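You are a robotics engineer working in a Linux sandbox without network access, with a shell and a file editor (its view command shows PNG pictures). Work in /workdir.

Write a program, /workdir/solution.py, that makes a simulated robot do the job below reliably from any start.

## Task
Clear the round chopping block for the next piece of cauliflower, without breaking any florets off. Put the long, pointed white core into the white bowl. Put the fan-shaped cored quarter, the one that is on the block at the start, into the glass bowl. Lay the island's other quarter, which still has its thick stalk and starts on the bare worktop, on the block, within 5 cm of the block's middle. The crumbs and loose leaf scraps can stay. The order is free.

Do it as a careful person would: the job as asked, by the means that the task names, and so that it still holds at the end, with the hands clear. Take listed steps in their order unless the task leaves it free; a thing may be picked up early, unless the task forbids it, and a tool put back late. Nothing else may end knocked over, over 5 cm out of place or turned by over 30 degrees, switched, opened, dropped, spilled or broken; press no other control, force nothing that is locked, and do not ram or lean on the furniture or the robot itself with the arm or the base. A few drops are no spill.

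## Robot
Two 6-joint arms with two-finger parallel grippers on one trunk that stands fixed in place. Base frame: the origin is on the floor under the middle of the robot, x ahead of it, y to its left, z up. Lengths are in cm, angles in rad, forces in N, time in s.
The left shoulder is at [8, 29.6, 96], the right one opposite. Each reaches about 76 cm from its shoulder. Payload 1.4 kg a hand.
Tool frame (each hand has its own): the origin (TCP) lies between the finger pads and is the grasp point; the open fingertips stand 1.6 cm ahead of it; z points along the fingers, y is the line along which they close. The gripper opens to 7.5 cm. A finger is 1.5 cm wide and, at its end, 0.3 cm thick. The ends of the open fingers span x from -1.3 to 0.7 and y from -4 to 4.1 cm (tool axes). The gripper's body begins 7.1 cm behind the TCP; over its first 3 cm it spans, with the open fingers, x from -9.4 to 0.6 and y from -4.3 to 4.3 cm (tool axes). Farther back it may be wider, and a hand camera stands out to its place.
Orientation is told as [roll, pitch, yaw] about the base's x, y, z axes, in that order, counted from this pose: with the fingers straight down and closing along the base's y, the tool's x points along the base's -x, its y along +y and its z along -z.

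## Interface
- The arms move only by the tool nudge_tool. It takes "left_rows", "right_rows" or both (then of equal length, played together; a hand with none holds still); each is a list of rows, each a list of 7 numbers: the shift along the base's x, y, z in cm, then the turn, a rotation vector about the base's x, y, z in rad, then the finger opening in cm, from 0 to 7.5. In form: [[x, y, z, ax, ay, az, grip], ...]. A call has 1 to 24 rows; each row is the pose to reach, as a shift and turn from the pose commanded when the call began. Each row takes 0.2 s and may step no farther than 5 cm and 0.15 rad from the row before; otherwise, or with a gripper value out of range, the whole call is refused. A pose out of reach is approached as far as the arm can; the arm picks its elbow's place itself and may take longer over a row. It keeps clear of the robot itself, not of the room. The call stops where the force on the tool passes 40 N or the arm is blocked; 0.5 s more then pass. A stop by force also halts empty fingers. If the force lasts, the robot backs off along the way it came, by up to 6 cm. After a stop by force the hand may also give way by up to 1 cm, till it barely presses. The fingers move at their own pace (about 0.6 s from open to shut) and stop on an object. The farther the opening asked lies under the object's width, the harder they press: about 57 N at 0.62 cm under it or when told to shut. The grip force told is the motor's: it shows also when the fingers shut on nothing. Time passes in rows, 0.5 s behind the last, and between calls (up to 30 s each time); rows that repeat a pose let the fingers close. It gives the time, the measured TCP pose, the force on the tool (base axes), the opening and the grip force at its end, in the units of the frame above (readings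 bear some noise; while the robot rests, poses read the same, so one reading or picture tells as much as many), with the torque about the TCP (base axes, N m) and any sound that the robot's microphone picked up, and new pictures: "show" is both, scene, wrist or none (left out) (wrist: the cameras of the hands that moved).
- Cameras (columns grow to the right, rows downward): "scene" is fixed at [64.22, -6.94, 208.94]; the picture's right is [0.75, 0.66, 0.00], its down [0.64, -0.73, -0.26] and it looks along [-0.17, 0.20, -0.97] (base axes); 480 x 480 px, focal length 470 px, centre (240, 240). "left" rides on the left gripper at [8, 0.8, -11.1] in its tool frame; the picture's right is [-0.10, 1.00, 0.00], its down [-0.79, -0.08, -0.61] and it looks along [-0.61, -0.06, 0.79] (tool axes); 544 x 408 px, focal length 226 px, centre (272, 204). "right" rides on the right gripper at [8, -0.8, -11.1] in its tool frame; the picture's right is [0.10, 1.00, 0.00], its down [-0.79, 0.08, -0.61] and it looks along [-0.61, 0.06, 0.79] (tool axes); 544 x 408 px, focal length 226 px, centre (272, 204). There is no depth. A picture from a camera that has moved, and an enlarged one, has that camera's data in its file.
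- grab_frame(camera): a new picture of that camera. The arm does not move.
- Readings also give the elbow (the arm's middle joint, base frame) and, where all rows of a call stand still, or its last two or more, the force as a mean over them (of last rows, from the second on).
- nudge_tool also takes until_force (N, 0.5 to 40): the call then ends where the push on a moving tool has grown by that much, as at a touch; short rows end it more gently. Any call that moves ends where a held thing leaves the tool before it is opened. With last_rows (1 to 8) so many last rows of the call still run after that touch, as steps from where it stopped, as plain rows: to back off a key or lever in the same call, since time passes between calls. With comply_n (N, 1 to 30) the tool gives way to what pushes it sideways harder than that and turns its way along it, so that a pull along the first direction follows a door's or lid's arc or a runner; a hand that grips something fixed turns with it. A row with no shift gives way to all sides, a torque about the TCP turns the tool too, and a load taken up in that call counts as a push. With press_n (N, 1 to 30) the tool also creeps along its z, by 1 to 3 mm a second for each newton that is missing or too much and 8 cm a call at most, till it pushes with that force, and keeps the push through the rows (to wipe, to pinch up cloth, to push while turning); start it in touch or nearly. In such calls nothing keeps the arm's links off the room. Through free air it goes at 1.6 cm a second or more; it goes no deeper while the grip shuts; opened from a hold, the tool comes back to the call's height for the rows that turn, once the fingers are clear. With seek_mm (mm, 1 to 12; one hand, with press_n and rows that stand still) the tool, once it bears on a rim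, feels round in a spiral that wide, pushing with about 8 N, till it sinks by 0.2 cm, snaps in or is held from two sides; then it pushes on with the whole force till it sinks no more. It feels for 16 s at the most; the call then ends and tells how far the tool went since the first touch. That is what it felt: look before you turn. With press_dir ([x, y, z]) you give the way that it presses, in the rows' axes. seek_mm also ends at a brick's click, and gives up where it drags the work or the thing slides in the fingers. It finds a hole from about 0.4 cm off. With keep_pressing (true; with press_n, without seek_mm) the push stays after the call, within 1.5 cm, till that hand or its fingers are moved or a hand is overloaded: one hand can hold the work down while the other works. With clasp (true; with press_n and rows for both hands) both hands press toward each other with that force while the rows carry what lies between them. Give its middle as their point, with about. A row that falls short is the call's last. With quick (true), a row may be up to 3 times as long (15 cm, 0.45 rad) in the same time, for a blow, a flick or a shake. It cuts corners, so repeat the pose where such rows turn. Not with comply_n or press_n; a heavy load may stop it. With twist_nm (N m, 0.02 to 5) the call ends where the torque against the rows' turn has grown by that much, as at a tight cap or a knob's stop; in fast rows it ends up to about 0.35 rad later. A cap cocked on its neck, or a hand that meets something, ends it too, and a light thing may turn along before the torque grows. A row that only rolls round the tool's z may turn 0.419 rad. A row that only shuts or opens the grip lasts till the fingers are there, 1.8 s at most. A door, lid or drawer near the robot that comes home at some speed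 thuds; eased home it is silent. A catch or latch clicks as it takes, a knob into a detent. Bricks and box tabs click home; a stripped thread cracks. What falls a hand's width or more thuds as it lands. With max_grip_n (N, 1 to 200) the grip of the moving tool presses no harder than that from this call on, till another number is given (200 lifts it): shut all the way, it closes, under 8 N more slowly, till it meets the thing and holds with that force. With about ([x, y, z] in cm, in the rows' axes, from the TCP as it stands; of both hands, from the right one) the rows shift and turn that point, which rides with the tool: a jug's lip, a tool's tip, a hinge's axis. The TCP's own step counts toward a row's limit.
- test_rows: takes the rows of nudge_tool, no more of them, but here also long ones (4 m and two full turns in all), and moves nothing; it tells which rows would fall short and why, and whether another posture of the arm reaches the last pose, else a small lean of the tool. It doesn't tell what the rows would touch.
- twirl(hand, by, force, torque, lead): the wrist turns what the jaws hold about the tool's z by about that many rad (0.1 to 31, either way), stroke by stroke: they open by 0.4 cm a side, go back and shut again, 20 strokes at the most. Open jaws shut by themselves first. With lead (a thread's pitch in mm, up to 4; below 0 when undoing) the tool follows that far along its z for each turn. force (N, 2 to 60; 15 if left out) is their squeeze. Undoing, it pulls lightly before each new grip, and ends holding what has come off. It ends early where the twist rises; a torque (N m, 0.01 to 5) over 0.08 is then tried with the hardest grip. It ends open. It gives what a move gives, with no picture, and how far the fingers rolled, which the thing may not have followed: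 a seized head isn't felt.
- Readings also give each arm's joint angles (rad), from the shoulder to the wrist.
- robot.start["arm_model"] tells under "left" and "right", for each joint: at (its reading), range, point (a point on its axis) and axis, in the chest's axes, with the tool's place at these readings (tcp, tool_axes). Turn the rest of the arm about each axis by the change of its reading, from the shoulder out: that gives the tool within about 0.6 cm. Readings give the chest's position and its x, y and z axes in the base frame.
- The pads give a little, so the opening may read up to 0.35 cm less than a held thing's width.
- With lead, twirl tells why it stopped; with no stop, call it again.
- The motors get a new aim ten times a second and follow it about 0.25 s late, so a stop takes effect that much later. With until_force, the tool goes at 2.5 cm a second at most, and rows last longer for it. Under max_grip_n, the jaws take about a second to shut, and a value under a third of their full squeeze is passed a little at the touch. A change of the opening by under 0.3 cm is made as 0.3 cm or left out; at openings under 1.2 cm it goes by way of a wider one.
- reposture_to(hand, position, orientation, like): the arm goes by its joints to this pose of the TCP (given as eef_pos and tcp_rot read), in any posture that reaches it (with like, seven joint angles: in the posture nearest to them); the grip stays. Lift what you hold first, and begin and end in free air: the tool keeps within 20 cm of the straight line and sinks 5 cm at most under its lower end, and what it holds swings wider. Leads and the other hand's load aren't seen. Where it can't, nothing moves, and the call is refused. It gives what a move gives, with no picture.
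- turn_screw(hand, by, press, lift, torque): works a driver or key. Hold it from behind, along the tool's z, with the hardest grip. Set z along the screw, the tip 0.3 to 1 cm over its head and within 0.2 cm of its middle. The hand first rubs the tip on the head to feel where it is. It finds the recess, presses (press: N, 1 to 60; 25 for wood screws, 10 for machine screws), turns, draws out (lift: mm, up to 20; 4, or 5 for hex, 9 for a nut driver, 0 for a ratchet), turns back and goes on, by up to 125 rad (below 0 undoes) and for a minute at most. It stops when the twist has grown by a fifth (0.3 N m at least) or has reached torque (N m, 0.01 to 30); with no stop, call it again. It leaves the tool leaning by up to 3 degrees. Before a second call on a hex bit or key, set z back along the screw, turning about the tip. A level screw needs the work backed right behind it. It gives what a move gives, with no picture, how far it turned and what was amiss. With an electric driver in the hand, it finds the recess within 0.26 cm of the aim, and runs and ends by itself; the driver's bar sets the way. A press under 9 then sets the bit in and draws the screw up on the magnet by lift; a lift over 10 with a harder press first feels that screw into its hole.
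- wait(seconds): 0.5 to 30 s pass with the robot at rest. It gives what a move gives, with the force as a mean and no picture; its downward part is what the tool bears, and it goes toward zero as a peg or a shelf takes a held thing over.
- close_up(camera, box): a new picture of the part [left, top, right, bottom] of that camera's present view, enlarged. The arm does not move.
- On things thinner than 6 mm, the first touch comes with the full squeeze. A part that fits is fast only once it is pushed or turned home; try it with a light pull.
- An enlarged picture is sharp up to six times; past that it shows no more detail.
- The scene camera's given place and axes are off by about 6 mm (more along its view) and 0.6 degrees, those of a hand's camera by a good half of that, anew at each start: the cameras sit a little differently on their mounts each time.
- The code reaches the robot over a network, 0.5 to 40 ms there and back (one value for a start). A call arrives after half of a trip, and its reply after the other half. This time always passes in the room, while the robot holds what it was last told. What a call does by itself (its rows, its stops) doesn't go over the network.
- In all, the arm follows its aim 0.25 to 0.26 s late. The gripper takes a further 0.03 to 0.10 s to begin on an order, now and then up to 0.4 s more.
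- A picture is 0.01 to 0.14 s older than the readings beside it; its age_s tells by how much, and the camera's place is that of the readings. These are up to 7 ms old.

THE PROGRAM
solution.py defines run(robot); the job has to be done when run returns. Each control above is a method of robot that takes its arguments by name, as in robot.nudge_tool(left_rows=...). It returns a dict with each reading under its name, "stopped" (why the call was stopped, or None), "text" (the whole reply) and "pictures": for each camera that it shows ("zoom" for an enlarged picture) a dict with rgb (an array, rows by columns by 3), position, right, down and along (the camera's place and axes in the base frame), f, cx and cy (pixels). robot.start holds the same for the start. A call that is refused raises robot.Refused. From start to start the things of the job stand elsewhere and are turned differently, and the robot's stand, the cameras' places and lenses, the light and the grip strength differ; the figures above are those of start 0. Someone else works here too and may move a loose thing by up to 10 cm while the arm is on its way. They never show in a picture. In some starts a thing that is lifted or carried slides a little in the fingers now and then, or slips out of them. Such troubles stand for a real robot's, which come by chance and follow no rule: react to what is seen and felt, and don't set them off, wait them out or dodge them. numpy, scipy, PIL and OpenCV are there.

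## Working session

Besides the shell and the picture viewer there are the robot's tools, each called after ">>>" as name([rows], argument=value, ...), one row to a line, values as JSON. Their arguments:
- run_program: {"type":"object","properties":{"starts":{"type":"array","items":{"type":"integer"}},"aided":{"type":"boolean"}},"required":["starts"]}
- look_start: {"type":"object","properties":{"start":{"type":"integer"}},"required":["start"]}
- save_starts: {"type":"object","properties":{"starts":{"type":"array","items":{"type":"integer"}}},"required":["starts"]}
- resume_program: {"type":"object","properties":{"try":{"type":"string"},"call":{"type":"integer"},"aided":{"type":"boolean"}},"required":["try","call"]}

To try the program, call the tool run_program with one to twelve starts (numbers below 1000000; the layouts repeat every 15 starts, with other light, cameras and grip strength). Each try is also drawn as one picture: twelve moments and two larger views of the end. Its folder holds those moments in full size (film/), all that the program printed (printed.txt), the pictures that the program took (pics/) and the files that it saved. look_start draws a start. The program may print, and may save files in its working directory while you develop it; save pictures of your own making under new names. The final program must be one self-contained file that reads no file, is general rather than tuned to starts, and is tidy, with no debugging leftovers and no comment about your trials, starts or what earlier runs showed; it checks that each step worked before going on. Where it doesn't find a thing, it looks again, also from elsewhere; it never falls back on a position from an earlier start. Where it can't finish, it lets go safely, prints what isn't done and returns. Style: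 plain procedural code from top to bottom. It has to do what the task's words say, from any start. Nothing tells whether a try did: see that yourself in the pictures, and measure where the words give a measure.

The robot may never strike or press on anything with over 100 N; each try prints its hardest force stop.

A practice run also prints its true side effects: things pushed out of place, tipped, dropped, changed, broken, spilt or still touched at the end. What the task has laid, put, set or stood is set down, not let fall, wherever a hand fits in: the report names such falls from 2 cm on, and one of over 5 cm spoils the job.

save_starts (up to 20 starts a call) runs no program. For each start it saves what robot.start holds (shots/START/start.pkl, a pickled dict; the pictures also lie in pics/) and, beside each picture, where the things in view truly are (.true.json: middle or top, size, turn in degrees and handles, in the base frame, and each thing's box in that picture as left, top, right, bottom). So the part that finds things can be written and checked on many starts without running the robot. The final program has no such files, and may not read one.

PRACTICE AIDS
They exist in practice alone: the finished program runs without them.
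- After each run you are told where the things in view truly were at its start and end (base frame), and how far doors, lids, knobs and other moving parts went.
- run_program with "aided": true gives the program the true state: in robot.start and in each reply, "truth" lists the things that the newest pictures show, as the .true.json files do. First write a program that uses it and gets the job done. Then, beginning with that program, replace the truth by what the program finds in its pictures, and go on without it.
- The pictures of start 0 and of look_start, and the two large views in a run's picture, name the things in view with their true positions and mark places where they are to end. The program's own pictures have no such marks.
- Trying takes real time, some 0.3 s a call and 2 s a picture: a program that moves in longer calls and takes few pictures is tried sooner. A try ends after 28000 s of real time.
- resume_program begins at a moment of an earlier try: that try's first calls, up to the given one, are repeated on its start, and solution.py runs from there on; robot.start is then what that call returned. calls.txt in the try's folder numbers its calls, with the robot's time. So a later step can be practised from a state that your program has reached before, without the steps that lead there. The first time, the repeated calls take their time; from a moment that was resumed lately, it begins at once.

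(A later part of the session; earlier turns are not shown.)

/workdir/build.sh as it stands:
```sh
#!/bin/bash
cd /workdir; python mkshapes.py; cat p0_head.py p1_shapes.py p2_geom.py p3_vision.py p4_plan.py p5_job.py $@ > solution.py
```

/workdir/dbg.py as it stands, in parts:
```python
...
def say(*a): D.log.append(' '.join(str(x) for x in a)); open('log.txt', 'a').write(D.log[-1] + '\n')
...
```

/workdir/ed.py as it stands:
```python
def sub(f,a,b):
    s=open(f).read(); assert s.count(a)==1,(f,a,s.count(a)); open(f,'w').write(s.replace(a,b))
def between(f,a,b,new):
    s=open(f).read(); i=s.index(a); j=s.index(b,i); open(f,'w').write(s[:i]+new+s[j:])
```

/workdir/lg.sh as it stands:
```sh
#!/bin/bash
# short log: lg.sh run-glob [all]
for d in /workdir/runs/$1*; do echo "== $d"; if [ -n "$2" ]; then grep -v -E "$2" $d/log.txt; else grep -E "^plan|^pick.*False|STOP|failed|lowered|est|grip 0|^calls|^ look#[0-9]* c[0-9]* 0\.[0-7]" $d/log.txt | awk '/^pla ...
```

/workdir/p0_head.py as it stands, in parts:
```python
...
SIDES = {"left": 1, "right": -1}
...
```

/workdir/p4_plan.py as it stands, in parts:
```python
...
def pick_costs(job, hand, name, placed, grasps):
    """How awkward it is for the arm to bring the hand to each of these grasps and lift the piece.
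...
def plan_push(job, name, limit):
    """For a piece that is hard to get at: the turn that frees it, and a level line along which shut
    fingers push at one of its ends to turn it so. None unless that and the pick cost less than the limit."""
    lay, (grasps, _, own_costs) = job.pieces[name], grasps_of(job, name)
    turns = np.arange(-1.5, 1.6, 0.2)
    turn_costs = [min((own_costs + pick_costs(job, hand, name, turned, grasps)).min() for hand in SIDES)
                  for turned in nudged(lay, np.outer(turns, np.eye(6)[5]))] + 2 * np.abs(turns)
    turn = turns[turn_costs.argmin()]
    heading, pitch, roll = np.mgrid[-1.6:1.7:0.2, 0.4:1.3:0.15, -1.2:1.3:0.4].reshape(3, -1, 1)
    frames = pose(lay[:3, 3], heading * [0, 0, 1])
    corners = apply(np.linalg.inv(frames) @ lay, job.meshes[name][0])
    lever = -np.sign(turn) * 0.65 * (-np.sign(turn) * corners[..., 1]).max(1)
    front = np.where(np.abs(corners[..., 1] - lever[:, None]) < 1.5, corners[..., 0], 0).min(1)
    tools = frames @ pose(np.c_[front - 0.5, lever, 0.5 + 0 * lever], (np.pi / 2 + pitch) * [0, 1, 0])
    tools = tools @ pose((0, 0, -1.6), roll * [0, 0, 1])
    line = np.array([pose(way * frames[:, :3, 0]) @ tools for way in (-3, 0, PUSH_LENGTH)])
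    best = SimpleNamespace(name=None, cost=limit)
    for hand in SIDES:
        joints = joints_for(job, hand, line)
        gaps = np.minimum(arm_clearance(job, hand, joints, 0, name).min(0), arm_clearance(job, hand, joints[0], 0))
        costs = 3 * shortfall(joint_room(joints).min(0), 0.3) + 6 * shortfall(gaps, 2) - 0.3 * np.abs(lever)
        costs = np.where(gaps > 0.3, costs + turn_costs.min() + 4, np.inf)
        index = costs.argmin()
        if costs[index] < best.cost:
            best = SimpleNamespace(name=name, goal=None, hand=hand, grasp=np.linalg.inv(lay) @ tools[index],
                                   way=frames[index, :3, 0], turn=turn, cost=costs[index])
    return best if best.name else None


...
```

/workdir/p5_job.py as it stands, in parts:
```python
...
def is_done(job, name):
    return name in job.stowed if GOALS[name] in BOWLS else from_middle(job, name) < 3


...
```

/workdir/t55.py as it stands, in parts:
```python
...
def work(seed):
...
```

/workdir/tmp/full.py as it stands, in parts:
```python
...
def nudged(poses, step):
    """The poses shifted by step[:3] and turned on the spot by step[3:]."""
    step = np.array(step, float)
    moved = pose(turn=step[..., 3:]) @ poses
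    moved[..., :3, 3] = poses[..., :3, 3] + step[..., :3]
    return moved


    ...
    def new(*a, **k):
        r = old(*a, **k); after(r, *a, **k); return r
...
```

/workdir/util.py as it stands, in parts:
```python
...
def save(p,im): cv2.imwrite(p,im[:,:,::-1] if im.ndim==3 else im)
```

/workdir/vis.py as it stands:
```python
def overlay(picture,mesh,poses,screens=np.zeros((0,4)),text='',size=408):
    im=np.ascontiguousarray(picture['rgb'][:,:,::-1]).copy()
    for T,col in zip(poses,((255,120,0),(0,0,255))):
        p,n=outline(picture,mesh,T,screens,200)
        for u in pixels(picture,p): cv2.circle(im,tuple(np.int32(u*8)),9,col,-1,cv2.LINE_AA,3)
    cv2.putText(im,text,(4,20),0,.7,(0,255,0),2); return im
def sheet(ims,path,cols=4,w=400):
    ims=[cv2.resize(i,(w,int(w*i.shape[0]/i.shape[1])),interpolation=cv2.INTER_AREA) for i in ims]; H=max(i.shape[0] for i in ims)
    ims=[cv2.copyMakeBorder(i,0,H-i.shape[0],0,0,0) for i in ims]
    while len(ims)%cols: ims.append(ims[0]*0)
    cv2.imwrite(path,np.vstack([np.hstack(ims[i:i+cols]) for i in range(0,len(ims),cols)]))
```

>>> run_program(starts=[210,213,215,216,220,224,212,218])

```text
start 210: the program ran to its end; ended at 203 s after 146 calls; force stops 0; side effects: none; picture: runs/038_start210/film.png
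truly, at the start (base frame, cm): cauliflower core middle [61.2, 49.8, 102.0], turned 90.0 degrees; white bowl middle [75.0, 13.0, 95.9], turned 90.0 degrees; cored cauliflower quarter middle [60.4, 31.8, 105.4], turned 90.0 degrees; glass bowl middle [49.2, -2.5, 96.1], turned 74.0 degrees; cauliflower quarter middle [45.0, 23.9, 98.4], turned -90.0 degrees; chopping block top [65.0, 45.0, 99.2], turned 90.0 degrees; cauliflower floret middle [42.3, 26.0, 94.0], turned -90.0 degrees; cauliflower floret middle [42.2, 22.4, 94.4], turned -90.0 degrees; cauliflower floret middle [42.8, 21.0, 96.5], turned -90.0 degrees; cauliflower floret middle [44.6, 29.4, 95.1], turned -90.0 degrees; cauliflower floret middle [47.3, 26.4, 93.9], turned -90.0 degrees; cauliflower floret middle [47.8, 22.6, 94.2], turned -90.0 degrees; cauliflower floret middle [47.6, 21.4, 96.4], turned -90.0 degrees; cauliflower leaf middle [47.7, 20.2, 96.7], turned -90.0 degrees; green leaf scrap middle [53.8, 37.9, 99.7], turned 90.0 degrees; small leaf scrap middle [54.2, 42.6, 99.5], turned 90.0 degrees
truly, at the end (base frame, cm): cauliflower core middle [73.9, 11.8, 94.9], turned 22.0 degrees; white bowl middle [75.0, 13.0, 95.9], turned 90.0 degrees; cored cauliflower quarter middle [48.5, -0.9, 98.3], turned 20.0 degrees; glass bowl middle [49.2, -2.4, 96.1], turned 73.0 degrees; cauliflower quarter middle [64.9, 44.7, 106.2], turned -101.0 degrees; chopping block top [65.0, 45.0, 99.2], turned 90.0 degrees; small leaf scrap middle [54.2, 42.6, 99.5], turned 90.0 degrees; green leaf scrap middle [53.8, 37.9, 99.7], turned 90.0 degrees; cauliflower floret middle [62.4, 42.4, 103.7], turned -101.0 degrees; cauliflower floret middle [62.4, 44.1, 101.8], turned -101.0 degrees; cauliflower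 floret middle [63.2, 47.6, 101.7], turned -101.0 degrees; cauliflower crumb middle [61.2, 56.4, 99.3], turned 90.0 degrees; pale leaf rib middle [61.8, 39.3, 99.8], turned 90.0 degrees; cauliflower crumb middle [63.4, 42.1, 99.4], turned 90.0 degrees
truly, parts that move: west island top drawer slides from 0 (shut) to 420 (open) mm: 0 at the start, 0 to 0 on the way, 0 at the end

start 213: the program ran to its end; ended at 199 s after 144 calls; force stops 0; side effects: none; picture: runs/038_start213/film.png
truly, at the start (base frame, cm): cauliflower core middle [56.2, 44.8, 102.0], turned 90.0 degrees; white bowl middle [70.0, 8.0, 95.9], turned 90.0 degrees; cored cauliflower quarter middle [55.4, 26.8, 105.4], turned 90.0 degrees; glass bowl middle [45.2, 1.5, 96.1], turned -86.0 degrees; cauliflower quarter middle [40.0, 18.9, 98.4], turned -90.0 degrees; chopping block top [60.0, 40.0, 99.2], turned 90.0 degrees; small leaf scrap middle [49.2, 37.6, 99.5], turned 90.0 degrees; cauliflower floret middle [39.6, 24.4, 95.1], turned -90.0 degrees; green leaf scrap middle [48.8, 32.9, 99.7], turned 90.0 degrees; cauliflower floret middle [37.3, 21.0, 94.0], turned -90.0 degrees; cauliflower floret middle [42.3, 21.4, 93.9], turned -90.0 degrees; cauliflower floret middle [37.2, 17.4, 94.4], turned -90.0 degrees; cauliflower floret middle [52.5, 28.6, 104.6], turned 90.0 degrees; cauliflower floret middle [37.8, 16.0, 96.5], turned -90.0 degrees; cauliflower floret middle [42.8, 17.6, 94.2], turned -90.0 degrees; cauliflower floret middle [53.5, 27.0, 102.0], turned 90.0 degrees
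truly, at the end (base frame, cm): cauliflower core middle [70.0, 7.7, 95.6], turned 86.0 degrees; white bowl middle [70.0, 8.0, 95.9], turned 90.0 degrees; cored cauliflower quarter middle [44.0, 2.5, 98.2], turned 40.0 degrees; glass bowl middle [45.2, 1.5, 96.1], turned -86.0 degrees; cauliflower quarter middle [61.1, 39.1, 106.2], turned -89.0 degrees; small leaf scrap middle [49.2, 37.6, 99.5], turned 90.0 degrees; green leaf scrap middle [48.8, 32.9, 99.7], turned 90.0 degrees; cauliflower floret middle [58.4, 41.2, 101.8], turned -89.0 degrees; cauliflower floret middle [58.4, 37.5, 102.2], turned -89.0 degrees; cauliflower floret middle [59.0, 36.2, 104.3], turned -89.0 degrees; pale leaf rib middle [56.8, 34.3, 99.8], turned 90.0 degrees; cauliflower crumb middle [58.4, 37.1, 99.4], turned 90.0 degrees; cauliflower floret middle [60.6, 44.5, 102.9], turned -89.0 degrees; cauliflower crumb middle [60.8, 35.2, 99.6], turned 90.0 degrees; round chopping block middle [60.0, 40.1, 95.3], turned 90.0 degrees; cauliflower floret middle [63.4, 41.6, 101.7], turned -89.0 degrees
truly, parts that move: west island top drawer slides from 0 (shut) to 420 (open) mm: 0 at the start, 0 to 0 on the way, 0 at the end

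start 215: the program ran to its end; ended at 227 s after 144 calls; force stops 0; side effects: none; picture: runs/038_start215/film.png
truly, at the start (base frame, cm): cauliflower core middle [56.2, 4.8, 102.0], turned 90.0 degrees; white bowl middle [70.0, -32.0, 95.9], turned 90.0 degrees; cored cauliflower quarter middle [55.4, -13.2, 105.4], turned 90.0 degrees; glass bowl middle [45.5, -51.4, 96.1], turned -13.0 degrees; cauliflower quarter middle [40.0, -21.1, 98.4], turned -90.0 degrees; chopping block top [60.0, 0.0, 99.2], turned 90.0 degrees; cauliflower floret middle [37.8, -24.0, 96.5], turned -90.0 degrees; cauliflower leaf middle [42.7, -24.8, 96.7], turned -90.0 degrees; cauliflower floret middle [37.2, -22.6, 94.4], turned -90.0 degrees; cauliflower floret middle [42.6, -23.6, 96.4], turned -90.0 degrees; cauliflower floret middle [42.8, -22.4, 94.2], turned -90.0 degrees; cauliflower floret middle [37.3, -19.0, 94.0], turned -90.0 degrees; cauliflower floret middle [42.3, -18.6, 93.9], turned -90.0 degrees; cauliflower floret middle [39.6, -15.6, 95.1], turned -90.0 degrees; east island top drawer middle [55.2, 25.0, 76.2], slid to 0.0 (shut 0.0, open 42.0); small leaf scrap middle [49.2, -2.4, 99.5], turned 90.0 degrees
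truly, at the end (base frame, cm): cauliflower core middle [70.0, -31.8, 95.7], turned 100.0 degrees; white bowl middle [70.0, -32.0, 95.9], turned 90.0 degrees; cored cauliflower quarter middle [45.2, -51.3, 98.3], turned 41.0 degrees; glass bowl middle [46.3, -51.6, 96.1], turned -12.0 degrees; cauliflower quarter middle [59.9, 0.8, 106.2], turned -106.0 degrees; chopping block top [60.0, 0.0, 99.2], turned 90.0 degrees; cauliflower floret middle [43.2, -56.6, 98.9], turned 41.0 degrees; cauliflower floret middle [41.9, -53.7, 96.4], turned 41.0 degrees; cauliflower floret middle [44.5, -48.1, 97.0], turned 41.0 degrees; cauliflower floret middle [43.4, -50.4, 94.9], turned 41.0 degrees; cauliflower floret middle [45.6, -56.6, 96.3], turned 41.0 degrees; cauliflower floret middle [48.5, -51.0, 95.3], turned 41.0 degrees; cauliflower floret middle [48.2, -53.8, 94.8], turned 41.0 degrees; cauliflower leaf middle [50.4, -51.8, 93.9], turned 41.0 degrees
truly, parts that move: east island top drawer slides from 0 (shut) to 420 (open) mm: 0 at the start, 0 to 0 on the way, 0 at the end; west island top drawer slides from 0 (shut) to 420 (open) mm: 0 at the start, 0 to 0 on the way, 0 at the end

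start 216: the program ran to its end; ended at 252 s after 158 calls; force stops 0; side effects: none; picture: runs/038_start216/film.png
truly, at the start (base frame, cm): cauliflower core middle [61.2, 29.8, 102.0], turned 90.0 degrees; white bowl middle [75.0, -7.0, 95.9], turned 90.0 degrees; cored cauliflower quarter middle [60.4, 11.8, 105.4], turned 90.0 degrees; glass bowl middle [51.6, -14.5, 96.1], turned 7.0 degrees; cauliflower quarter middle [45.0, 3.9, 98.4], turned -90.0 degrees; chopping block top [65.0, 25.0, 99.2], turned 90.0 degrees; cauliflower floret middle [44.6, 9.4, 95.1], turned -90.0 degrees; small leaf scrap middle [54.2, 22.6, 99.5], turned 90.0 degrees; cauliflower floret middle [42.3, 6.0, 94.0], turned -90.0 degrees; green leaf scrap middle [53.8, 17.9, 99.7], turned 90.0 degrees; cauliflower floret middle [47.3, 6.4, 93.9], turned -90.0 degrees; cauliflower floret middle [42.2, 2.4, 94.4], turned -90.0 degrees; cauliflower floret middle [47.8, 2.6, 94.2], turned -90.0 degrees; cauliflower floret middle [42.8, 1.0, 96.5], turned -90.0 degrees; cauliflower floret middle [47.6, 1.4, 96.4], turned -90.0 degrees; cauliflower leaf middle [47.7, 0.2, 96.7], turned -90.0 degrees
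truly, at the end (base frame, cm): cauliflower core middle [73.5, -5.4, 93.2], turned 37.0 degrees; white bowl middle [75.0, -7.0, 95.9], turned 90.0 degrees; cored cauliflower quarter middle [49.9, -12.7, 97.8], turned 88.0 degrees; glass bowl middle [51.6, -14.5, 96.1], turned 7.0 degrees; cauliflower quarter middle [65.0, 26.2, 106.2], turned -92.0 degrees; chopping block top [65.0, 25.0, 99.2], turned 90.0 degrees; small leaf scrap middle [54.2, 22.6, 99.5], turned 90.0 degrees; cauliflower crumb middle [61.2, 36.4, 99.3], turned 90.0 degrees; cauliflower floret middle [49.9, -17.2, 98.1], turned 88.0 degrees; cauliflower floret middle [52.5, -16.6, 101.0], turned 88.0 degrees; green leaf scrap middle [53.8, 17.9, 99.7], turned 90.0 degrees; cauliflower floret middle [48.6, -15.0, 95.0], turned 88.0 degrees
truly, parts that move: west island top drawer slides from 0 (shut) to 420 (open) mm: 0 at the start, 0 to 0 on the way, 0 at the end

start 220: the program ran to its end; ended at 202 s after 144 calls; force stops 0; side effects: none; picture: runs/038_start220/film.png
truly, at the start (base frame, cm): cauliflower core middle [56.2, 44.8, 102.0], turned 90.0 degrees; white bowl middle [70.0, 8.0, 95.9], turned 90.0 degrees; cored cauliflower quarter middle [55.4, 26.8, 105.4], turned 90.0 degrees; glass bowl middle [44.2, -1.8, 96.1], turned 57.0 degrees; cauliflower quarter middle [40.0, 18.9, 98.4], turned -90.0 degrees; chopping block top [60.0, 40.0, 99.2], turned 90.0 degrees; small leaf scrap middle [49.2, 37.6, 99.5], turned 90.0 degrees; cauliflower floret middle [39.6, 24.4, 95.1], turned -90.0 degrees; green leaf scrap middle [48.8, 32.9, 99.7], turned 90.0 degrees; cauliflower floret middle [37.3, 21.0, 94.0], turned -90.0 degrees; cauliflower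 floret middle [42.3, 21.4, 93.9], turned -90.0 degrees; cauliflower floret middle [37.2, 17.4, 94.4], turned -90.0 degrees; cauliflower floret middle [52.5, 28.6, 104.6], turned 90.0 degrees; cauliflower floret middle [37.8, 16.0, 96.5], turned -90.0 degrees; cauliflower floret middle [42.8, 17.6, 94.2], turned -90.0 degrees; cauliflower floret middle [53.5, 27.0, 102.0], turned 90.0 degrees
truly, at the end (base frame, cm): cauliflower core middle [67.4, 7.9, 93.3], turned 86.0 degrees; white bowl middle [70.0, 8.0, 95.9], turned 90.0 degrees; cored cauliflower quarter middle [43.2, -0.5, 98.2], turned 29.0 degrees; glass bowl middle [44.2, -1.8, 96.1], turned 57.0 degrees; cauliflower quarter middle [59.8, 40.6, 106.3], turned -66.0 degrees; chopping block top [60.0, 40.0, 99.2], turned 90.0 degrees; small leaf scrap middle [49.2, 37.6, 99.5], turned 90.0 degrees; green leaf scrap middle [48.8, 32.9, 99.7], turned 90.0 degrees; cauliflower floret middle [57.3, 45.2, 102.6], turned -66.0 degrees; cauliflower floret middle [56.6, 41.1, 101.7], turned -66.0 degrees; cauliflower crumb middle [56.2, 51.4, 99.3], turned 90.0 degrees; cauliflower floret middle [58.0, 37.8, 102.4], turned -66.0 degrees; cauliflower floret middle [59.0, 36.9, 104.5], turned -66.0 degrees; pale leaf rib middle [56.8, 34.3, 99.8], turned 90.0 degrees; cauliflower crumb middle [58.4, 37.1, 99.4], turned 90.0 degrees; cauliflower floret middle [61.1, 43.5, 101.7], turned -66.0 degrees
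truly, parts that move: west island top drawer slides from 0 (shut) to 420 (open) mm: 0 at the start, 0 to 0 on the way, 0 at the end

start 224: the program ran to its end; ended at 331 s after 230 calls; force stops 0; side effects: none; picture: runs/038_start224/film.png
truly, at the start (base frame, cm): cauliflower core middle [56.2, 14.8, 102.0], turned 90.0 degrees; white bowl middle [70.0, -22.0, 95.9], turned 90.0 degrees; cored cauliflower quarter middle [55.4, -3.2, 105.4], turned 90.0 degrees; glass bowl middle [45.0, -33.2, 96.1], turned 158.0 degrees; cauliflower quarter middle [40.0, -11.1, 98.4], turned -90.0 degrees; chopping block top [60.0, 10.0, 99.2], turned 90.0 degrees; cauliflower floret middle [37.8, -14.0, 96.5], turned -90.0 degrees; cauliflower leaf middle [42.7, -14.8, 96.7], turned -90.0 degrees; cauliflower floret middle [37.2, -12.6, 94.4], turned -90.0 degrees; cauliflower floret middle [42.6, -13.6, 96.4], turned -90.0 degrees; cauliflower floret middle [42.8, -12.4, 94.2], turned -90.0 degrees; cauliflower floret middle [37.3, -9.0, 94.0], turned -90.0 degrees; east island top drawer middle [55.2, 35.0, 76.2], slid to 0.0 (shut 0.0, open 42.0); cauliflower floret middle [42.3, -8.6, 93.9], turned -90.0 degrees; sheet pan middle [66.4, 42.8, 92.6], turned 72.0 degrees
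truly, at the end (base frame, cm): cauliflower core middle [69.8, -22.0, 95.6], turned 127.0 degrees; white bowl middle [70.0, -22.0, 95.9], turned 90.0 degrees; cored cauliflower quarter middle [43.5, -32.3, 98.4], turned 56.0 degrees; glass bowl middle [45.0, -33.2, 96.1], turned 158.0 degrees; cauliflower quarter middle [60.6, 8.6, 106.2], turned -86.0 degrees; chopping block top [60.0, 10.0, 99.2], turned 90.0 degrees; cauliflower floret middle [42.8, -38.0, 98.2], turned 56.0 degrees; cauliflower floret middle [40.8, -35.2, 96.1], turned 56.0 degrees; cauliflower floret middle [42.0, -29.3, 97.6], turned 56.0 degrees; cauliflower floret middle [41.5, -31.4, 95.2], turned 56.0 degrees; cauliflower floret middle [45.0, -37.0, 95.7], turned 56.0 degrees; cauliflower floret middle [46.9, -33.5, 94.7], turned 56.0 degrees; cauliflower floret middle [46.6, -30.8, 95.6], turned 56.0 degrees; cauliflower crumb middle [56.2, 21.4, 99.3], turned 90.0 degrees
truly, parts that move: east island top drawer slides from 0 (shut) to 420 (open) mm: 0 at the start, 0 to 0 on the way, 0 at the end

start 212: the program ran to its end; ended at 201 s after 147 calls; force stops 0; side effects: none; picture: runs/038_start212/film.png
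truly, at the start (base frame, cm): cauliflower core middle [56.2, 44.8, 102.0], turned 90.0 degrees; white bowl middle [70.0, 8.0, 95.9], turned 90.0 degrees; cored cauliflower quarter middle [55.4, 26.8, 105.4], turned 90.0 degrees; glass bowl middle [44.8, -4.2, 96.1], turned -11.0 degrees; cauliflower quarter middle [40.0, 18.9, 98.4], turned -90.0 degrees; chopping block top [60.0, 40.0, 99.2], turned 90.0 degrees; small leaf scrap middle [49.2, 37.6, 99.5], turned 90.0 degrees; cauliflower floret middle [39.6, 24.4, 95.1], turned -90.0 degrees; green leaf scrap middle [48.8, 32.9, 99.7], turned 90.0 degrees; cauliflower floret middle [37.3, 21.0, 94.0], turned -90.0 degrees; cauliflower floret middle [42.3, 21.4, 93.9], turned -90.0 degrees; cauliflower floret middle [37.2, 17.4, 94.4], turned -90.0 degrees; cauliflower floret middle [52.5, 28.6, 104.6], turned 90.0 degrees; cauliflower floret middle [37.8, 16.0, 96.5], turned -90.0 degrees; cauliflower floret middle [42.8, 17.6, 94.2], turned -90.0 degrees; cauliflower floret middle [53.5, 27.0, 102.0], turned 90.0 degrees
truly, at the end (base frame, cm): cauliflower core middle [67.8, 8.2, 93.2], turned 83.0 degrees; white bowl middle [70.0, 8.0, 95.9], turned 90.0 degrees; cored cauliflower quarter middle [43.8, -3.9, 98.3], turned 38.0 degrees; glass bowl middle [44.8, -4.2, 96.1], turned -11.0 degrees; cauliflower quarter middle [60.0, 40.7, 106.3], turned -58.0 degrees; chopping block top [60.0, 40.0, 99.2], turned 90.0 degrees; small leaf scrap middle [49.2, 37.6, 99.5], turned 90.0 degrees; green leaf scrap middle [48.8, 32.9, 99.7], turned 90.0 degrees; cauliflower floret middle [56.9, 44.8, 102.6], turned -58.0 degrees; cauliflower floret middle [56.8, 40.7, 101.7], turned -58.0 degrees; cauliflower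 crumb middle [56.2, 51.4, 99.3], turned 90.0 degrees; cauliflower floret middle [58.6, 37.7, 102.4], turned -58.0 degrees; pale leaf rib middle [56.8, 34.3, 99.8], turned 90.0 degrees; cauliflower crumb middle [58.4, 37.1, 99.4], turned 90.0 degrees; cauliflower floret middle [59.7, 36.9, 104.6], turned -58.0 degrees; cauliflower floret middle [60.8, 43.7, 101.6], turned -58.0 degrees
truly, parts that move: west island top drawer slides from 0 (shut) to 420 (open) mm: 0 at the start, 0 to 0 on the way, 0 at the end

start 218: the program ran to its end; ended at 206 s after 145 calls; force stops 0; side effects: none; picture: runs/038_start218/film.png
truly, at the start (base frame, cm): cauliflower core middle [56.2, 44.8, 102.0], turned 90.0 degrees; white bowl middle [70.0, 8.0, 95.9], turned 90.0 degrees; cored cauliflower quarter middle [55.4, 26.8, 105.4], turned 90.0 degrees; glass bowl middle [43.7, -7.5, 96.1], turned 121.0 degrees; cauliflower quarter middle [40.0, 18.9, 98.4], turned -90.0 degrees; chopping block top [60.0, 40.0, 99.2], turned 90.0 degrees; small leaf scrap middle [49.2, 37.6, 99.5], turned 90.0 degrees; cauliflower floret middle [39.6, 24.4, 95.1], turned -90.0 degrees; green leaf scrap middle [48.8, 32.9, 99.7], turned 90.0 degrees; cauliflower floret middle [37.3, 21.0, 94.0], turned -90.0 degrees; cauliflower floret middle [42.3, 21.4, 93.9], turned -90.0 degrees; cauliflower floret middle [37.2, 17.4, 94.4], turned -90.0 degrees; cauliflower floret middle [52.5, 28.6, 104.6], turned 90.0 degrees; cauliflower floret middle [37.8, 16.0, 96.5], turned -90.0 degrees; cauliflower floret middle [42.8, 17.6, 94.2], turned -90.0 degrees; cauliflower floret middle [53.5, 27.0, 102.0], turned 90.0 degrees
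truly, at the end (base frame, cm): cauliflower core middle [67.6, 7.9, 93.3], turned 91.0 degrees; white bowl middle [70.0, 8.0, 95.9], turned 90.0 degrees; cored cauliflower quarter middle [43.2, -6.4, 98.2], turned 9.0 degrees; glass bowl middle [43.7, -7.5, 96.1], turned 121.0 degrees; cauliflower quarter middle [60.2, 40.4, 106.2], turned -107.0 degrees; small leaf scrap middle [49.2, 37.6, 99.5], turned 90.0 degrees; green leaf scrap middle [48.8, 32.9, 99.7], turned 90.0 degrees; cauliflower floret middle [57.2, 38.3, 104.3], turned -107.0 degrees; cauliflower floret middle [57.1, 39.8, 102.2], turned -107.0 degrees; cauliflower crumb middle [56.2, 51.4, 99.3], turned 90.0 degrees; cauliflower floret middle [58.3, 43.2, 101.8], turned -107.0 degrees; pale leaf rib middle [56.8, 34.3, 99.8], turned 90.0 degrees; cauliflower crumb middle [58.4, 37.1, 99.4], turned 90.0 degrees; cauliflower floret middle [62.0, 37.2, 104.2], turned -107.0 degrees; cauliflower floret middle [61.5, 45.7, 102.9], turned -107.0 degrees; cauliflower leaf middle [61.7, 36.0, 104.5], turned -107.0 degrees
truly, parts that move: west island top drawer slides from 0 (shut) to 420 (open) mm: 0 at the start, 0 to 0 on the way, 0 at the end
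```

```bash
cd /workdir; cat runs/038*/printed.txt; cat > t57.py <<'E'
import t55, solution as S, numpy as np
op,ot=S.plan_push,S.plan_transfer
def pp(job,name,limit):
    p=op(job,name,limit); print('  push limit',round(limit,1),p and (p.hand,round(p.cost,1),round(p.turn,2),p.way.round(2)),'at',job.pieces[name][:2,3].round(1),'glass',job.places['glass bowl']); return p
def pt(job,name,*a,**k):
    p=ot(job,name,*a,**k); print('  transfer',name,a[0],p and (p.hand,round(p.cost,1),round(p.release_cost,1))); return p
S.plan_push,S.plan_transfer=pp,pt
print(t55.work(0))
E
python t57.py
```

```text
  transfer cored quarter glass bowl ('left', np.float64(2.9), np.float64(2.5))
  transfer core white bowl ('left', np.float64(2.9), np.float64(2.1))
  transfer stalk quarter block None
  push limit 30 ('left', np.float64(4.6), np.float64(-0.5), array([0.98, 0.2 , 0.  ])) at [42.6 10.6] glass [44.4 -5.7]
  transfer stalk quarter block None
  push limit 30 ('left', np.float64(3.8), np.float64(-0.1), array([ 0.98, -0.2 ,  0.  ])) at [44.1 10.9] glass [44.4 -5.7]
  transfer stalk quarter block None
  push limit 30 ('left', np.float64(3.8), np.float64(-0.1), array([ 0.92, -0.39,  0.  ])) at [45.5 10.6] glass [44.4 -5.7]
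  transfer stalk quarter block None
  push limit 30 ('left', np.float64(3.8), np.float64(-0.1), array([ 0.92, -0.39,  0.  ])) at [46.9 10. ] glass [44.4 -5.7]
0 L12 stalk q [ 3. -8.]: cored>glass l 2.9, core>white l 2.9, stalk>push l 4.6, stalk>push l 3.8, stalk>push l 3.8, stalk>push l 3.8,  NOT DONE
```

View /workdir/runs/038_start224/film.png

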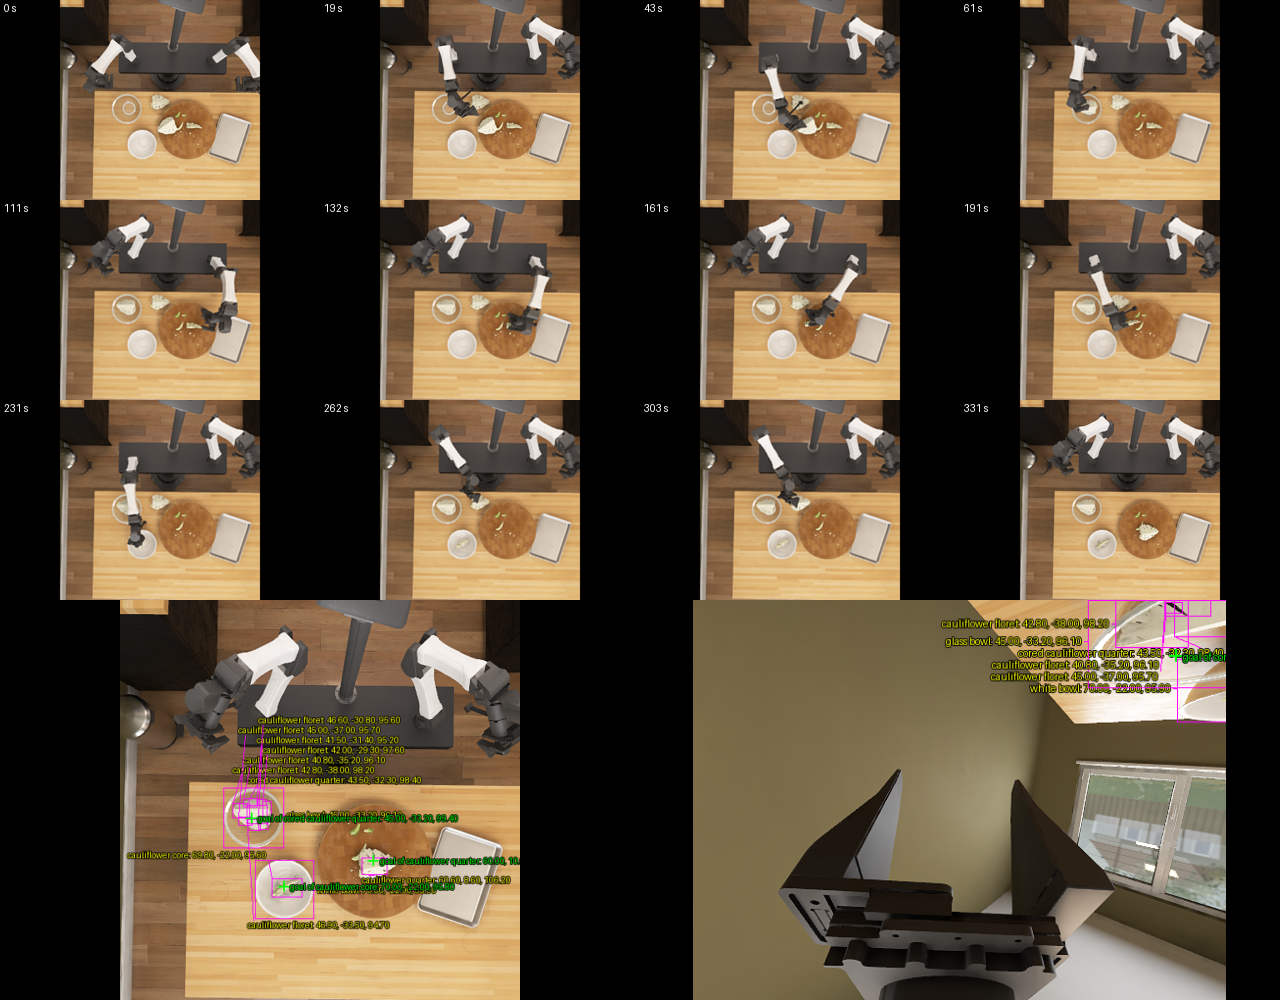

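```bash
cd /workdir && python - <<'E'
import glob,os
from PIL import Image, ImageDraw
fs=sorted(glob.glob('runs/038_start224/pics/*.png'))
print(' '.join(os.path.basename(f)[:-4].replace('_','')[:4] for f in fs if int(os.path.basename(f)[:3])>165))
sel=[f for f in fs if int(os.path.basename(f)[:3])>165 and 'scene' not in f][:24]
W=Image.new('RGB',(272*6,204*4))
for i,f in enumerate(sel):
    m=Image.open(f).convert('RGB').resize((272,204)); ImageDraw.Draw(m).text((3,3),os.path.basename(f),fill=(255,0,0)); W.paste(m,(272*(i%6),204*(i//6)))
W.save('tmp/m224.png')
E
```

```text
183s 184z 186s 187z 188r 192r 194r 197r 199r 206s 207z 209s 210z 211r 214r 218r 221r 223r 228r 230r 235r 239r 240s 257s 258z
```

View /workdir/tmp/m224.png

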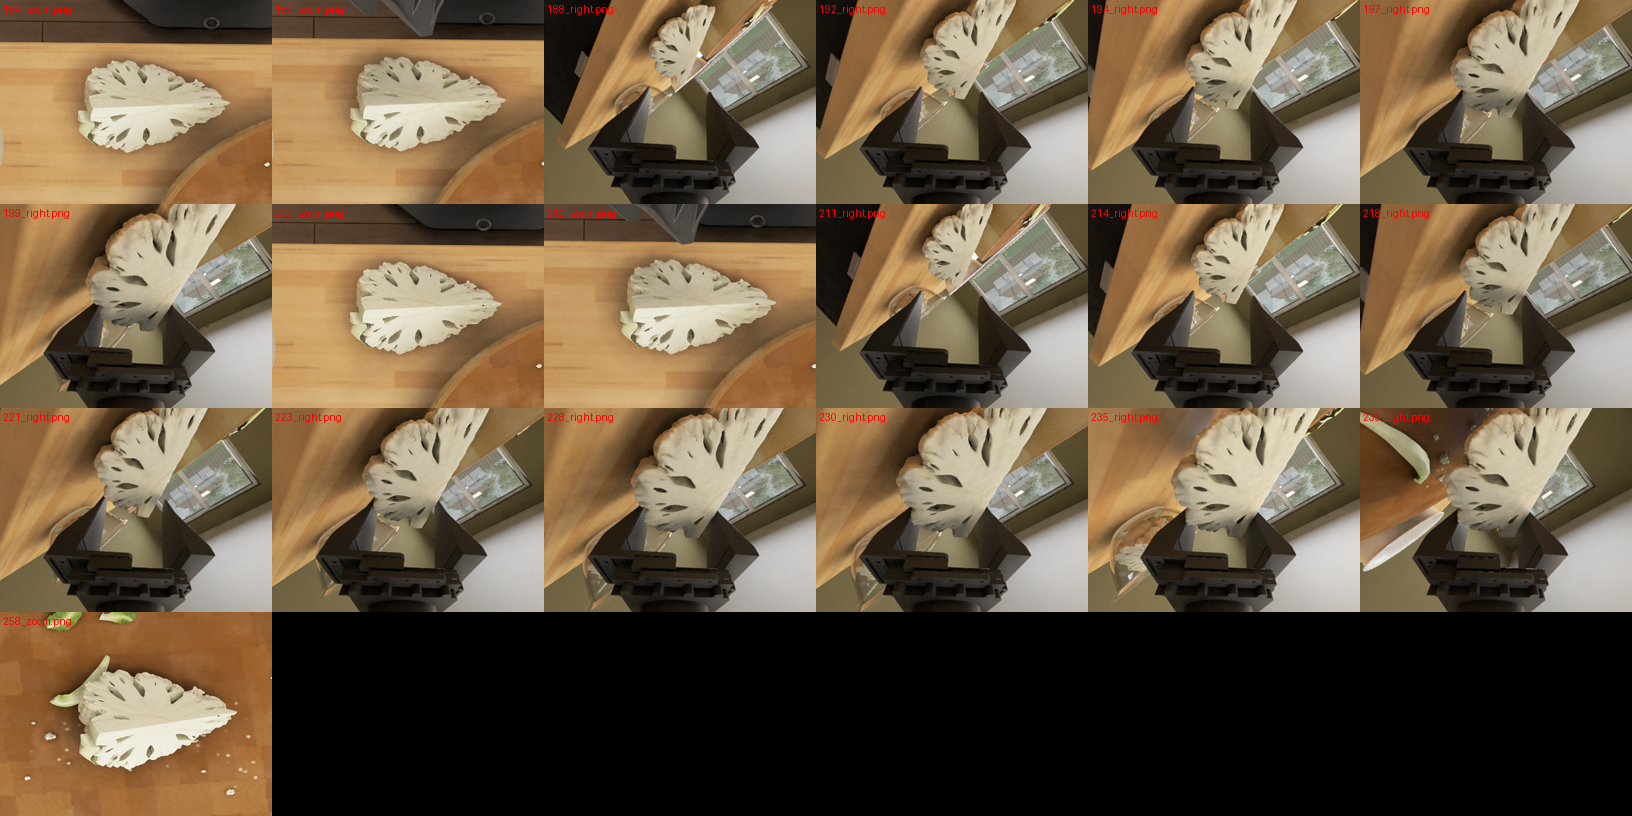

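```bash
cd /workdir && python - <<'E'
from ed import sub
sub('p4_plan.py','''    turns = np.arange(-1.5, 1.6, 0.2)
    turn_costs = [min((own_costs + pick_costs(job, hand, name, turned, grasps)).min() for hand in SIDES)
                  for turned in nudged(lay, np.outer(turns, np.eye(6)[5]))] + 2 * np.abs(turns)
''','''
    def pick_cost(slide, turn):
        pushed = nudged(lay, [slide, 0, 0, 0, 0, turn])
        return min((own_costs + pick_costs(job, hand, name, pushed, grasps)).min() for hand in SIDES)

    turns = np.arange(-1.5, 1.6, 0.2)
    turn_costs = [max(pick_cost(0, turn), pick_cost(2, turn)) for turn in turns] + 2 * np.abs(turns)
''')
E
./build.sh; cat > t58.py <<'E'
from t55 import *
if __name__=='__main__':
    with Pool(2) as p:
        for r in p.imap(work,[s for s in range(int(sys.argv[1]),int(sys.argv[2])) if s%6 in (0,3,5)]):
            if 'push' in r or 'NOT' in r: print(r,flush=True)
E
time timeout 560 python t58.py 0 100
```

```text
0 L12 stalk q [ 3. -8.]: cored>glass l 2.9, core>white l 2.9, stalk>push l 4.8, stalk>block l 2.5, 
5 L10 stalk q [-1. -5.]: cored>glass l 2.9, core>white l 2.9, stalk>push l 4.2, stalk>block l 2.4, 
6 L6 stalk q [ 3. -2.]: cored>glass r 3.2, core>white l 8.2/6.8, stalk>push l 4.8, stalk>block l 2.8, 
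9 L6 glass b [-5.  2.]: cored>glass l 3.1, core>white l 7.8/5.7, stalk>push l 4.4, stalk>block l 2.6, 
18 L13 stalk q [ 4. -7.]: cored>glass l 2.9, core>white l 2.9, stalk>push l 4.6, stalk>block l 2.6, 
23 L0 stalk q [-0. -7.]: cored>glass l 3.0, core>white l 4.1, stalk>push l 3.9, stalk>block l 2.5, 
29 L14 stalk q [-2. -4.]: cored>glass r 3.0, core>relay l 2.2, core>white r 3.1, stalk>push r 4.1, stalk>block r 2.5, 
30 L1 stalk q [ 4. -6.]: cored>glass l 2.9, core>white l 2.9, stalk>push l 4.2, stalk>block l 3.0, 
48 L1 stalk q [ 7. -5.]: cored>glass l 2.9, core>white l 2.9, stalk>push l 5.3, stalk>block l 2.6, 
60 L2 stalk q [ 2. -3.]: cored>glass l 2.9, core>white l 2.9, stalk>push l 4.2, stalk>block l 2.4, 
63 L6 glass b [-6. -1.]: cored>glass l 3.2, core>white l 7.9/5.7, stalk>push l 4.3, stalk>block l 2.7, 
65 L2 stalk q [ 4. -5.]: cored>glass l 2.9, core>white l 2.9, stalk>push l 4.0, stalk>block l 2.6, 
66 L14 stalk q [ 8. -3.]: cored>glass r 3.0, core>relay l 2.2, core>white r 3.9, stalk>push l 6.1, stalk>block l 2.5, 
72 L14 stalk q [ 1. -3.]: cored>glass r 3.0, core>relay l 2.2, core>white r 3.1, stalk>push l 3.9, stalk>block r 2.5, 
78 L10 stalk q [ 5. -3.]: cored>glass l 2.9, core>white l 2.9, stalk>push l 4.6, stalk>block l 2.6, 
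89 L12 stalk q [ 3. -3.]: cored>glass l 2.9, core>white l 2.9, stalk>push l 4.2, stalk>block l 2.4, 
95 L6 stalk q [ 2. -2.]: cored>glass r 3.2, core>white l 8.1/4.8, stalk>push l 4.6, stalk>block l 2.7, 
real	9m15.052s
user	18m3.:00s
sys	0m12.744s
```

```bash
cd /workdir && cat > expP.py <<'E'


# EXPERIMENT
EX = SimpleNamespace(n=0)
_next_plan = next_plan
def next_plan(job):
    if len(job.stowed) == 2 and EX.n < 2 and not is_done(job, 'stalk quarter'):
        if EX.n == 0: EX.fake = job.last_seen['stalk quarter'][:2, 3] + [2, -16.5]
        EX.n += 1; real = job.places['glass bowl']; job.places['glass bowl'] = EX.fake
        plan = _next_plan(job); job.places['glass bowl'] = real
        say('FAKE', plan and plan.goal)
        if plan and not plan.goal: return plan
    return _next_plan(job)
E
./build.sh dbg.py expP.py
```

```text
(no output)
```

>>> run_program(starts=[153,164,156], aided=true)

```text
start 153: the program ran to its end; ended at 219 s after 164 calls; force stops 0; side effects: none; picture: runs/039_start153/film.png
truly, at the start (base frame, cm): cauliflower core middle [56.2, 44.8, 102.0], turned 90.0 degrees; white bowl middle [70.0, 8.0, 95.9], turned 90.0 degrees; cored cauliflower quarter middle [55.4, 26.8, 105.4], turned 90.0 degrees; glass bowl middle [45.2, 1.5, 96.1], turned -86.0 degrees; cauliflower quarter middle [40.0, 18.9, 98.4], turned -90.0 degrees; chopping block top [60.0, 40.0, 99.2], turned 90.0 degrees; small leaf scrap middle [49.2, 37.6, 99.5], turned 90.0 degrees; cauliflower floret middle [39.6, 24.4, 95.1], turned -90.0 degrees; green leaf scrap middle [48.8, 32.9, 99.7], turned 90.0 degrees; cauliflower floret middle [37.3, 21.0, 94.0], turned -90.0 degrees; cauliflower floret middle [42.3, 21.4, 93.9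], turned -90.0 degrees; cauliflower floret middle [37.2, 17.4, 94.4], turned -90.0 degrees; cauliflower floret middle [52.5, 28.6, 104.6], turned 90.0 degrees; cauliflower floret middle [37.8, 16.0, 96.5], turned -90.0 degrees; cauliflower floret middle [42.8, 17.6, 94.2], turned -90.0 degrees; cauliflower floret middle [53.5, 27.0, 102.0], turned 90.0 degrees
truly, at the end (base frame, cm): cauliflower core middle [68.8, 6.9, 94.6], turned 16.0 degrees; white bowl middle [70.0, 8.0, 95.9], turned 90.0 degrees; cored cauliflower quarter middle [44.1, 2.0, 98.2], turned 39.0 degrees; glass bowl middle [45.2, 1.6, 96.1], turned -87.0 degrees; cauliflower quarter middle [61.4, 40.4, 106.2], turned -122.0 degrees; chopping block top [60.0, 40.0, 99.2], turned 90.0 degrees; small leaf scrap middle [49.2, 37.6, 99.5], turned 90.0 degrees; cauliflower crumb middle [46.7, 30.6, 99.4], turned 90.0 degrees; green leaf scrap middle [48.8, 32.9, 99.7], turned 90.0 degrees; cauliflower floret middle [57.9, 39.1, 104.3], turned -122.0 degrees; cauliflower crumb middle [56.2, 51.4, 99.3], turned 90.0 degrees; cauliflower floret middle [58.2, 40.5, 102.3], turned -122.0 degrees; pale leaf rib middle [56.8, 34.3, 99.8], turned 90.0 degrees; cauliflower crumb middle [58.4, 37.1, 99.4], turned 90.0 degrees; cauliflower floret middle [60.2, 43.6, 101.7], turned -122.0 degrees; cauliflower leaf middle [61.7, 35.7, 104.5], turned -122.0 degrees
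truly, parts that move: west island top drawer slides from 0 (shut) to 420 (open) mm: 0 at the start, 0 to 0 on the way, 0 at the end

start 164: the program ran to its end; ended at 324 s after 227 calls; force stops 0; side effects: none; picture: runs/039_start164/film.png
truly, at the start (base frame, cm): cauliflower core middle [56.2, 14.8, 102.0], turned 90.0 degrees; white bowl middle [70.0, -22.0, 95.9], turned 90.0 degrees; cored cauliflower quarter middle [55.4, -3.2, 105.4], turned 90.0 degrees; glass bowl middle [45.0, -33.2, 96.1], turned 158.0 degrees; cauliflower quarter middle [40.0, -11.1, 98.4], turned -90.0 degrees; chopping block top [60.0, 10.0, 99.2], turned 90.0 degrees; cauliflower floret middle [37.8, -14.0, 96.5], turned -90.0 degrees; cauliflower leaf middle [42.7, -14.8, 96.7], turned -90.0 degrees; cauliflower floret middle [37.2, -12.6, 94.4], turned -90.0 degrees; cauliflower floret middle [42.6, -13.6, 96.4], turned -90.0 degrees; cauliflower floret middle [42.8, -12.4, 94.2], turned -90.0 degrees; cauliflower floret middle [37.3, -9.0, 94.0], turned -90.0 degrees; east island top drawer middle [55.2, 35.0, 76.2], slid to 0.0 (shut 0.0, open 42.0); cauliflower floret middle [42.3, -8.6, 93.9], turned -90.0 degrees; sheet pan middle [66.4, 42.8, 92.6], turned 72.0 degrees
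truly, at the end (base frame, cm): cauliflower core middle [70.6, -23.3, 95.8], turned 111.0 degrees; white bowl middle [70.0, -22.0, 95.9], turned 89.0 degrees; cored cauliflower quarter middle [44.4, -30.9, 97.8], turned 62.0 degrees; glass bowl middle [45.3, -33.1, 96.1], turned 158.0 degrees; cauliflower quarter middle [60.8, 9.5, 106.2], turned -95.0 degrees; cauliflower floret middle [45.1, -35.5, 101.0], turned 62.0 degrees; cauliflower floret middle [42.6, -35.0, 97.9], turned 62.0 degrees; cauliflower floret middle [42.4, -32.4, 94.9], turned 62.0 degrees; cauliflower floret middle [47.2, -35.8, 98.2], turned 62.0 degrees; cauliflower floret middle [42.3, -29.3, 95.5], turned 62.0 degrees; cauliflower floret middle [48.2, -33.2, 95.1], turned 62.0 degrees; cauliflower floret middle [47.2, -30.7, 94.3], turned 62.0 degrees
truly, parts that move: east island top drawer slides from 0 (shut) to 420 (open) mm: 0 at the start, 0 to 0 on the way, 0 at the end

start 156: the program ran to its end; ended at 271 s after 177 calls; force stops 0; side effects: cauliflower core was let fall 3 cm into its place; picture: runs/039_start156/film.png
truly, at the start (base frame, cm): cauliflower core middle [61.2, 29.8, 102.0], turned 90.0 degrees; white bowl middle [75.0, -7.0, 95.9], turned 90.0 degrees; cored cauliflower quarter middle [60.4, 11.8, 105.4], turned 90.0 degrees; glass bowl middle [51.6, -14.5, 96.1], turned 7.0 degrees; cauliflower quarter middle [45.0, 3.9, 98.4], turned -90.0 degrees; chopping block top [65.0, 25.0, 99.2], turned 90.0 degrees; cauliflower floret middle [44.6, 9.4, 95.1], turned -90.0 degrees; small leaf scrap middle [54.2, 22.6, 99.5], turned 90.0 degrees; cauliflower floret middle [42.3, 6.0, 94.0], turned -90.0 degrees; green leaf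 scrap middle [53.8, 17.9, 99.7], turned 90.0 degrees; cauliflower floret middle [47.3, 6.4, 93.9], turned -90.0 degrees; cauliflower floret middle [42.2, 2.4, 94.4], turned -90.0 degrees; cauliflower floret middle [47.8, 2.6, 94.2], turned -90.0 degrees; cauliflower floret middle [42.8, 1.0, 96.5], turned -90.0 degrees; cauliflower floret middle [47.6, 1.4, 96.4], turned -90.0 degrees; cauliflower floret middle [57.5, 13.6, 104.6], turned 90.0 degrees
truly, at the end (base frame, cm): cauliflower core middle [74.1, -7.0, 95.7], turned 121.0 degrees; white bowl middle [74.6, -7.1, 95.9], turned 84.0 degrees; cored cauliflower quarter middle [50.7, -15.1, 98.3], turned 94.0 degrees; glass bowl middle [51.7, -14.5, 96.1], turned 8.0 degrees; cauliflower quarter middle [64.6, 24.3, 106.2], turned -130.0 degrees; chopping block top [65.0, 25.0, 99.2], turned 90.0 degrees; small leaf scrap middle [54.2, 22.6, 99.5], turned 90.0 degrees; cauliflower floret middle [50.7, -19.3, 96.4], turned 94.0 degrees; cauliflower floret middle [53.7, -19.9, 98.9], turned 94.0 degrees; cauliflower crumb middle [51.7, 15.6, 99.4], turned 90.0 degrees; green leaf scrap middle [53.8, 17.9, 99.7], turned 90.0 degrees; cauliflower floret middle [47.7, -13.8, 97.0], turned 94.0 degrees; cauliflower floret middle [48.9, -16.0, 94.9], turned 94.0 degrees
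truly, parts that move: west island top drawer slides from 0 (shut) to 420 (open) mm: 0 at the start, 0 to 0 on the way, 0 at the end
```

```bash
cd /workdir; for s in 153 164 156; do ./lg.sh 039_start$s 'vessels|fingers|look' | sed -n '/stowed\|FAKE\|^plan push/,$p' | grep -E "FAKE|plan push|match.*stalk|pick|STOP" | cut -c1-120 | tail -9; echo; done; ./lg.sh 039_start156 'vessels|fingers|look|match' | sed -n '/^plan core /,/^placed/p' | cut -c1-140
```

```text
plan push ('left', np.float64(4.3), np.float64(-0.5), array([1., 0., 0.]), [[-0.36, -0.72, -0.59], [-0.37, 0.7, -0.61], 
FAKE None
 match#29 stalk quarter 1 0.97 [41. 18.6 94.8] tilt 1 T[40.6, 18.5, 98.4] y-113 t0
FAKE block
 match#30 stalk quarter 1 0.99 [41. 18.5 94.9] tilt 2 T[40.6, 18.5, 98.4] y-113 t0
pick c140 True
 match#38 stalk quarter 1 1.00 [ 62. 40.4 102.6] tilt 1 T[61.4, 40.4, 106.2] y-122 t1

plan push ('left', np.float64(4.5), np.float64(-0.5), array([1., 0., 0.]), [[-0.36, -0.72, -0.59], [-0.37, 0.7, -0.61], 
FAKE None
 match#44 stalk quarter 1 0.92 [ 41.2 -12.7 94.8] tilt 1 T[40.7, -11.4, 98.4] y-109 t0
FAKE block
 match#45 stalk quarter 1 0.94 [ 41.2 -12.7 94.8] tilt 1 T[40.7, -11.4, 98.4] y-109 t0
pick c204 True
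 match#53 stalk quarter 1 0.97 [ 61.3 8.4 102.6] tilt 1 T[60.8, 9.5, 106.2] y-95 t0

pick c83 True
 match#22 stalk quarter 1 0.96 [45.6 3.2 94.8] tilt 0 T[45.0, 3.9, 98.4] y-90 t0
plan push ('left', np.float64(4.4), np.float64(-0.5), array([1., 0., 0.]), [[-0.14, 0.93, -0.33], [0.36, 0.36, 0.86], [0
FAKE None
 match#30 stalk quarter 1 0.96 [46.2 3.2 94.8] tilt 1 T[45.5, 4.0, 98.4] y-120 t0
FAKE block
 match#31 stalk quarter 1 0.99 [46.2 3.2 94.8] tilt 1 T[45.5, 4.0, 98.4] y-120 t0
pick c151 True
 match#39 stalk quarter 1 0.96 [ 65.6 23.4 102.6] tilt 1 T[64.6, 24.3, 106.2] y-130 t2

plan core left 8.4/5.9 g[-12 -13 10] z[ 0.56 -0. -0.83] y[ 0.83 -0. 0.56] rel z 100.4 tilt 82
plan relay None
plan push None
plan core left 7.1/6.4 g[-10 -11 9] z[ 0.46 -0.15 -0.88] y[ 0.89 -0. 0.46] rel z 100.9 tilt 78
 touched c80 lag 2.2 over plan [ 0.25 0.01 -0.01] F [1.9, -1.3, 9.1]
 grip 0 c81 w3.3 F25.5 dz 0.0
pick c83 True
 lowered c99 off [ 0.2 -0.1 -1.3] com [71.7 -6.3 99.6] F [-0.1, 0.0, 0.3]
 est [69.8 -4.4 98.2] T[70.3, -4.1, 98.7] y162 t81
placed c100 [71.7 -6.3 99.6]
```

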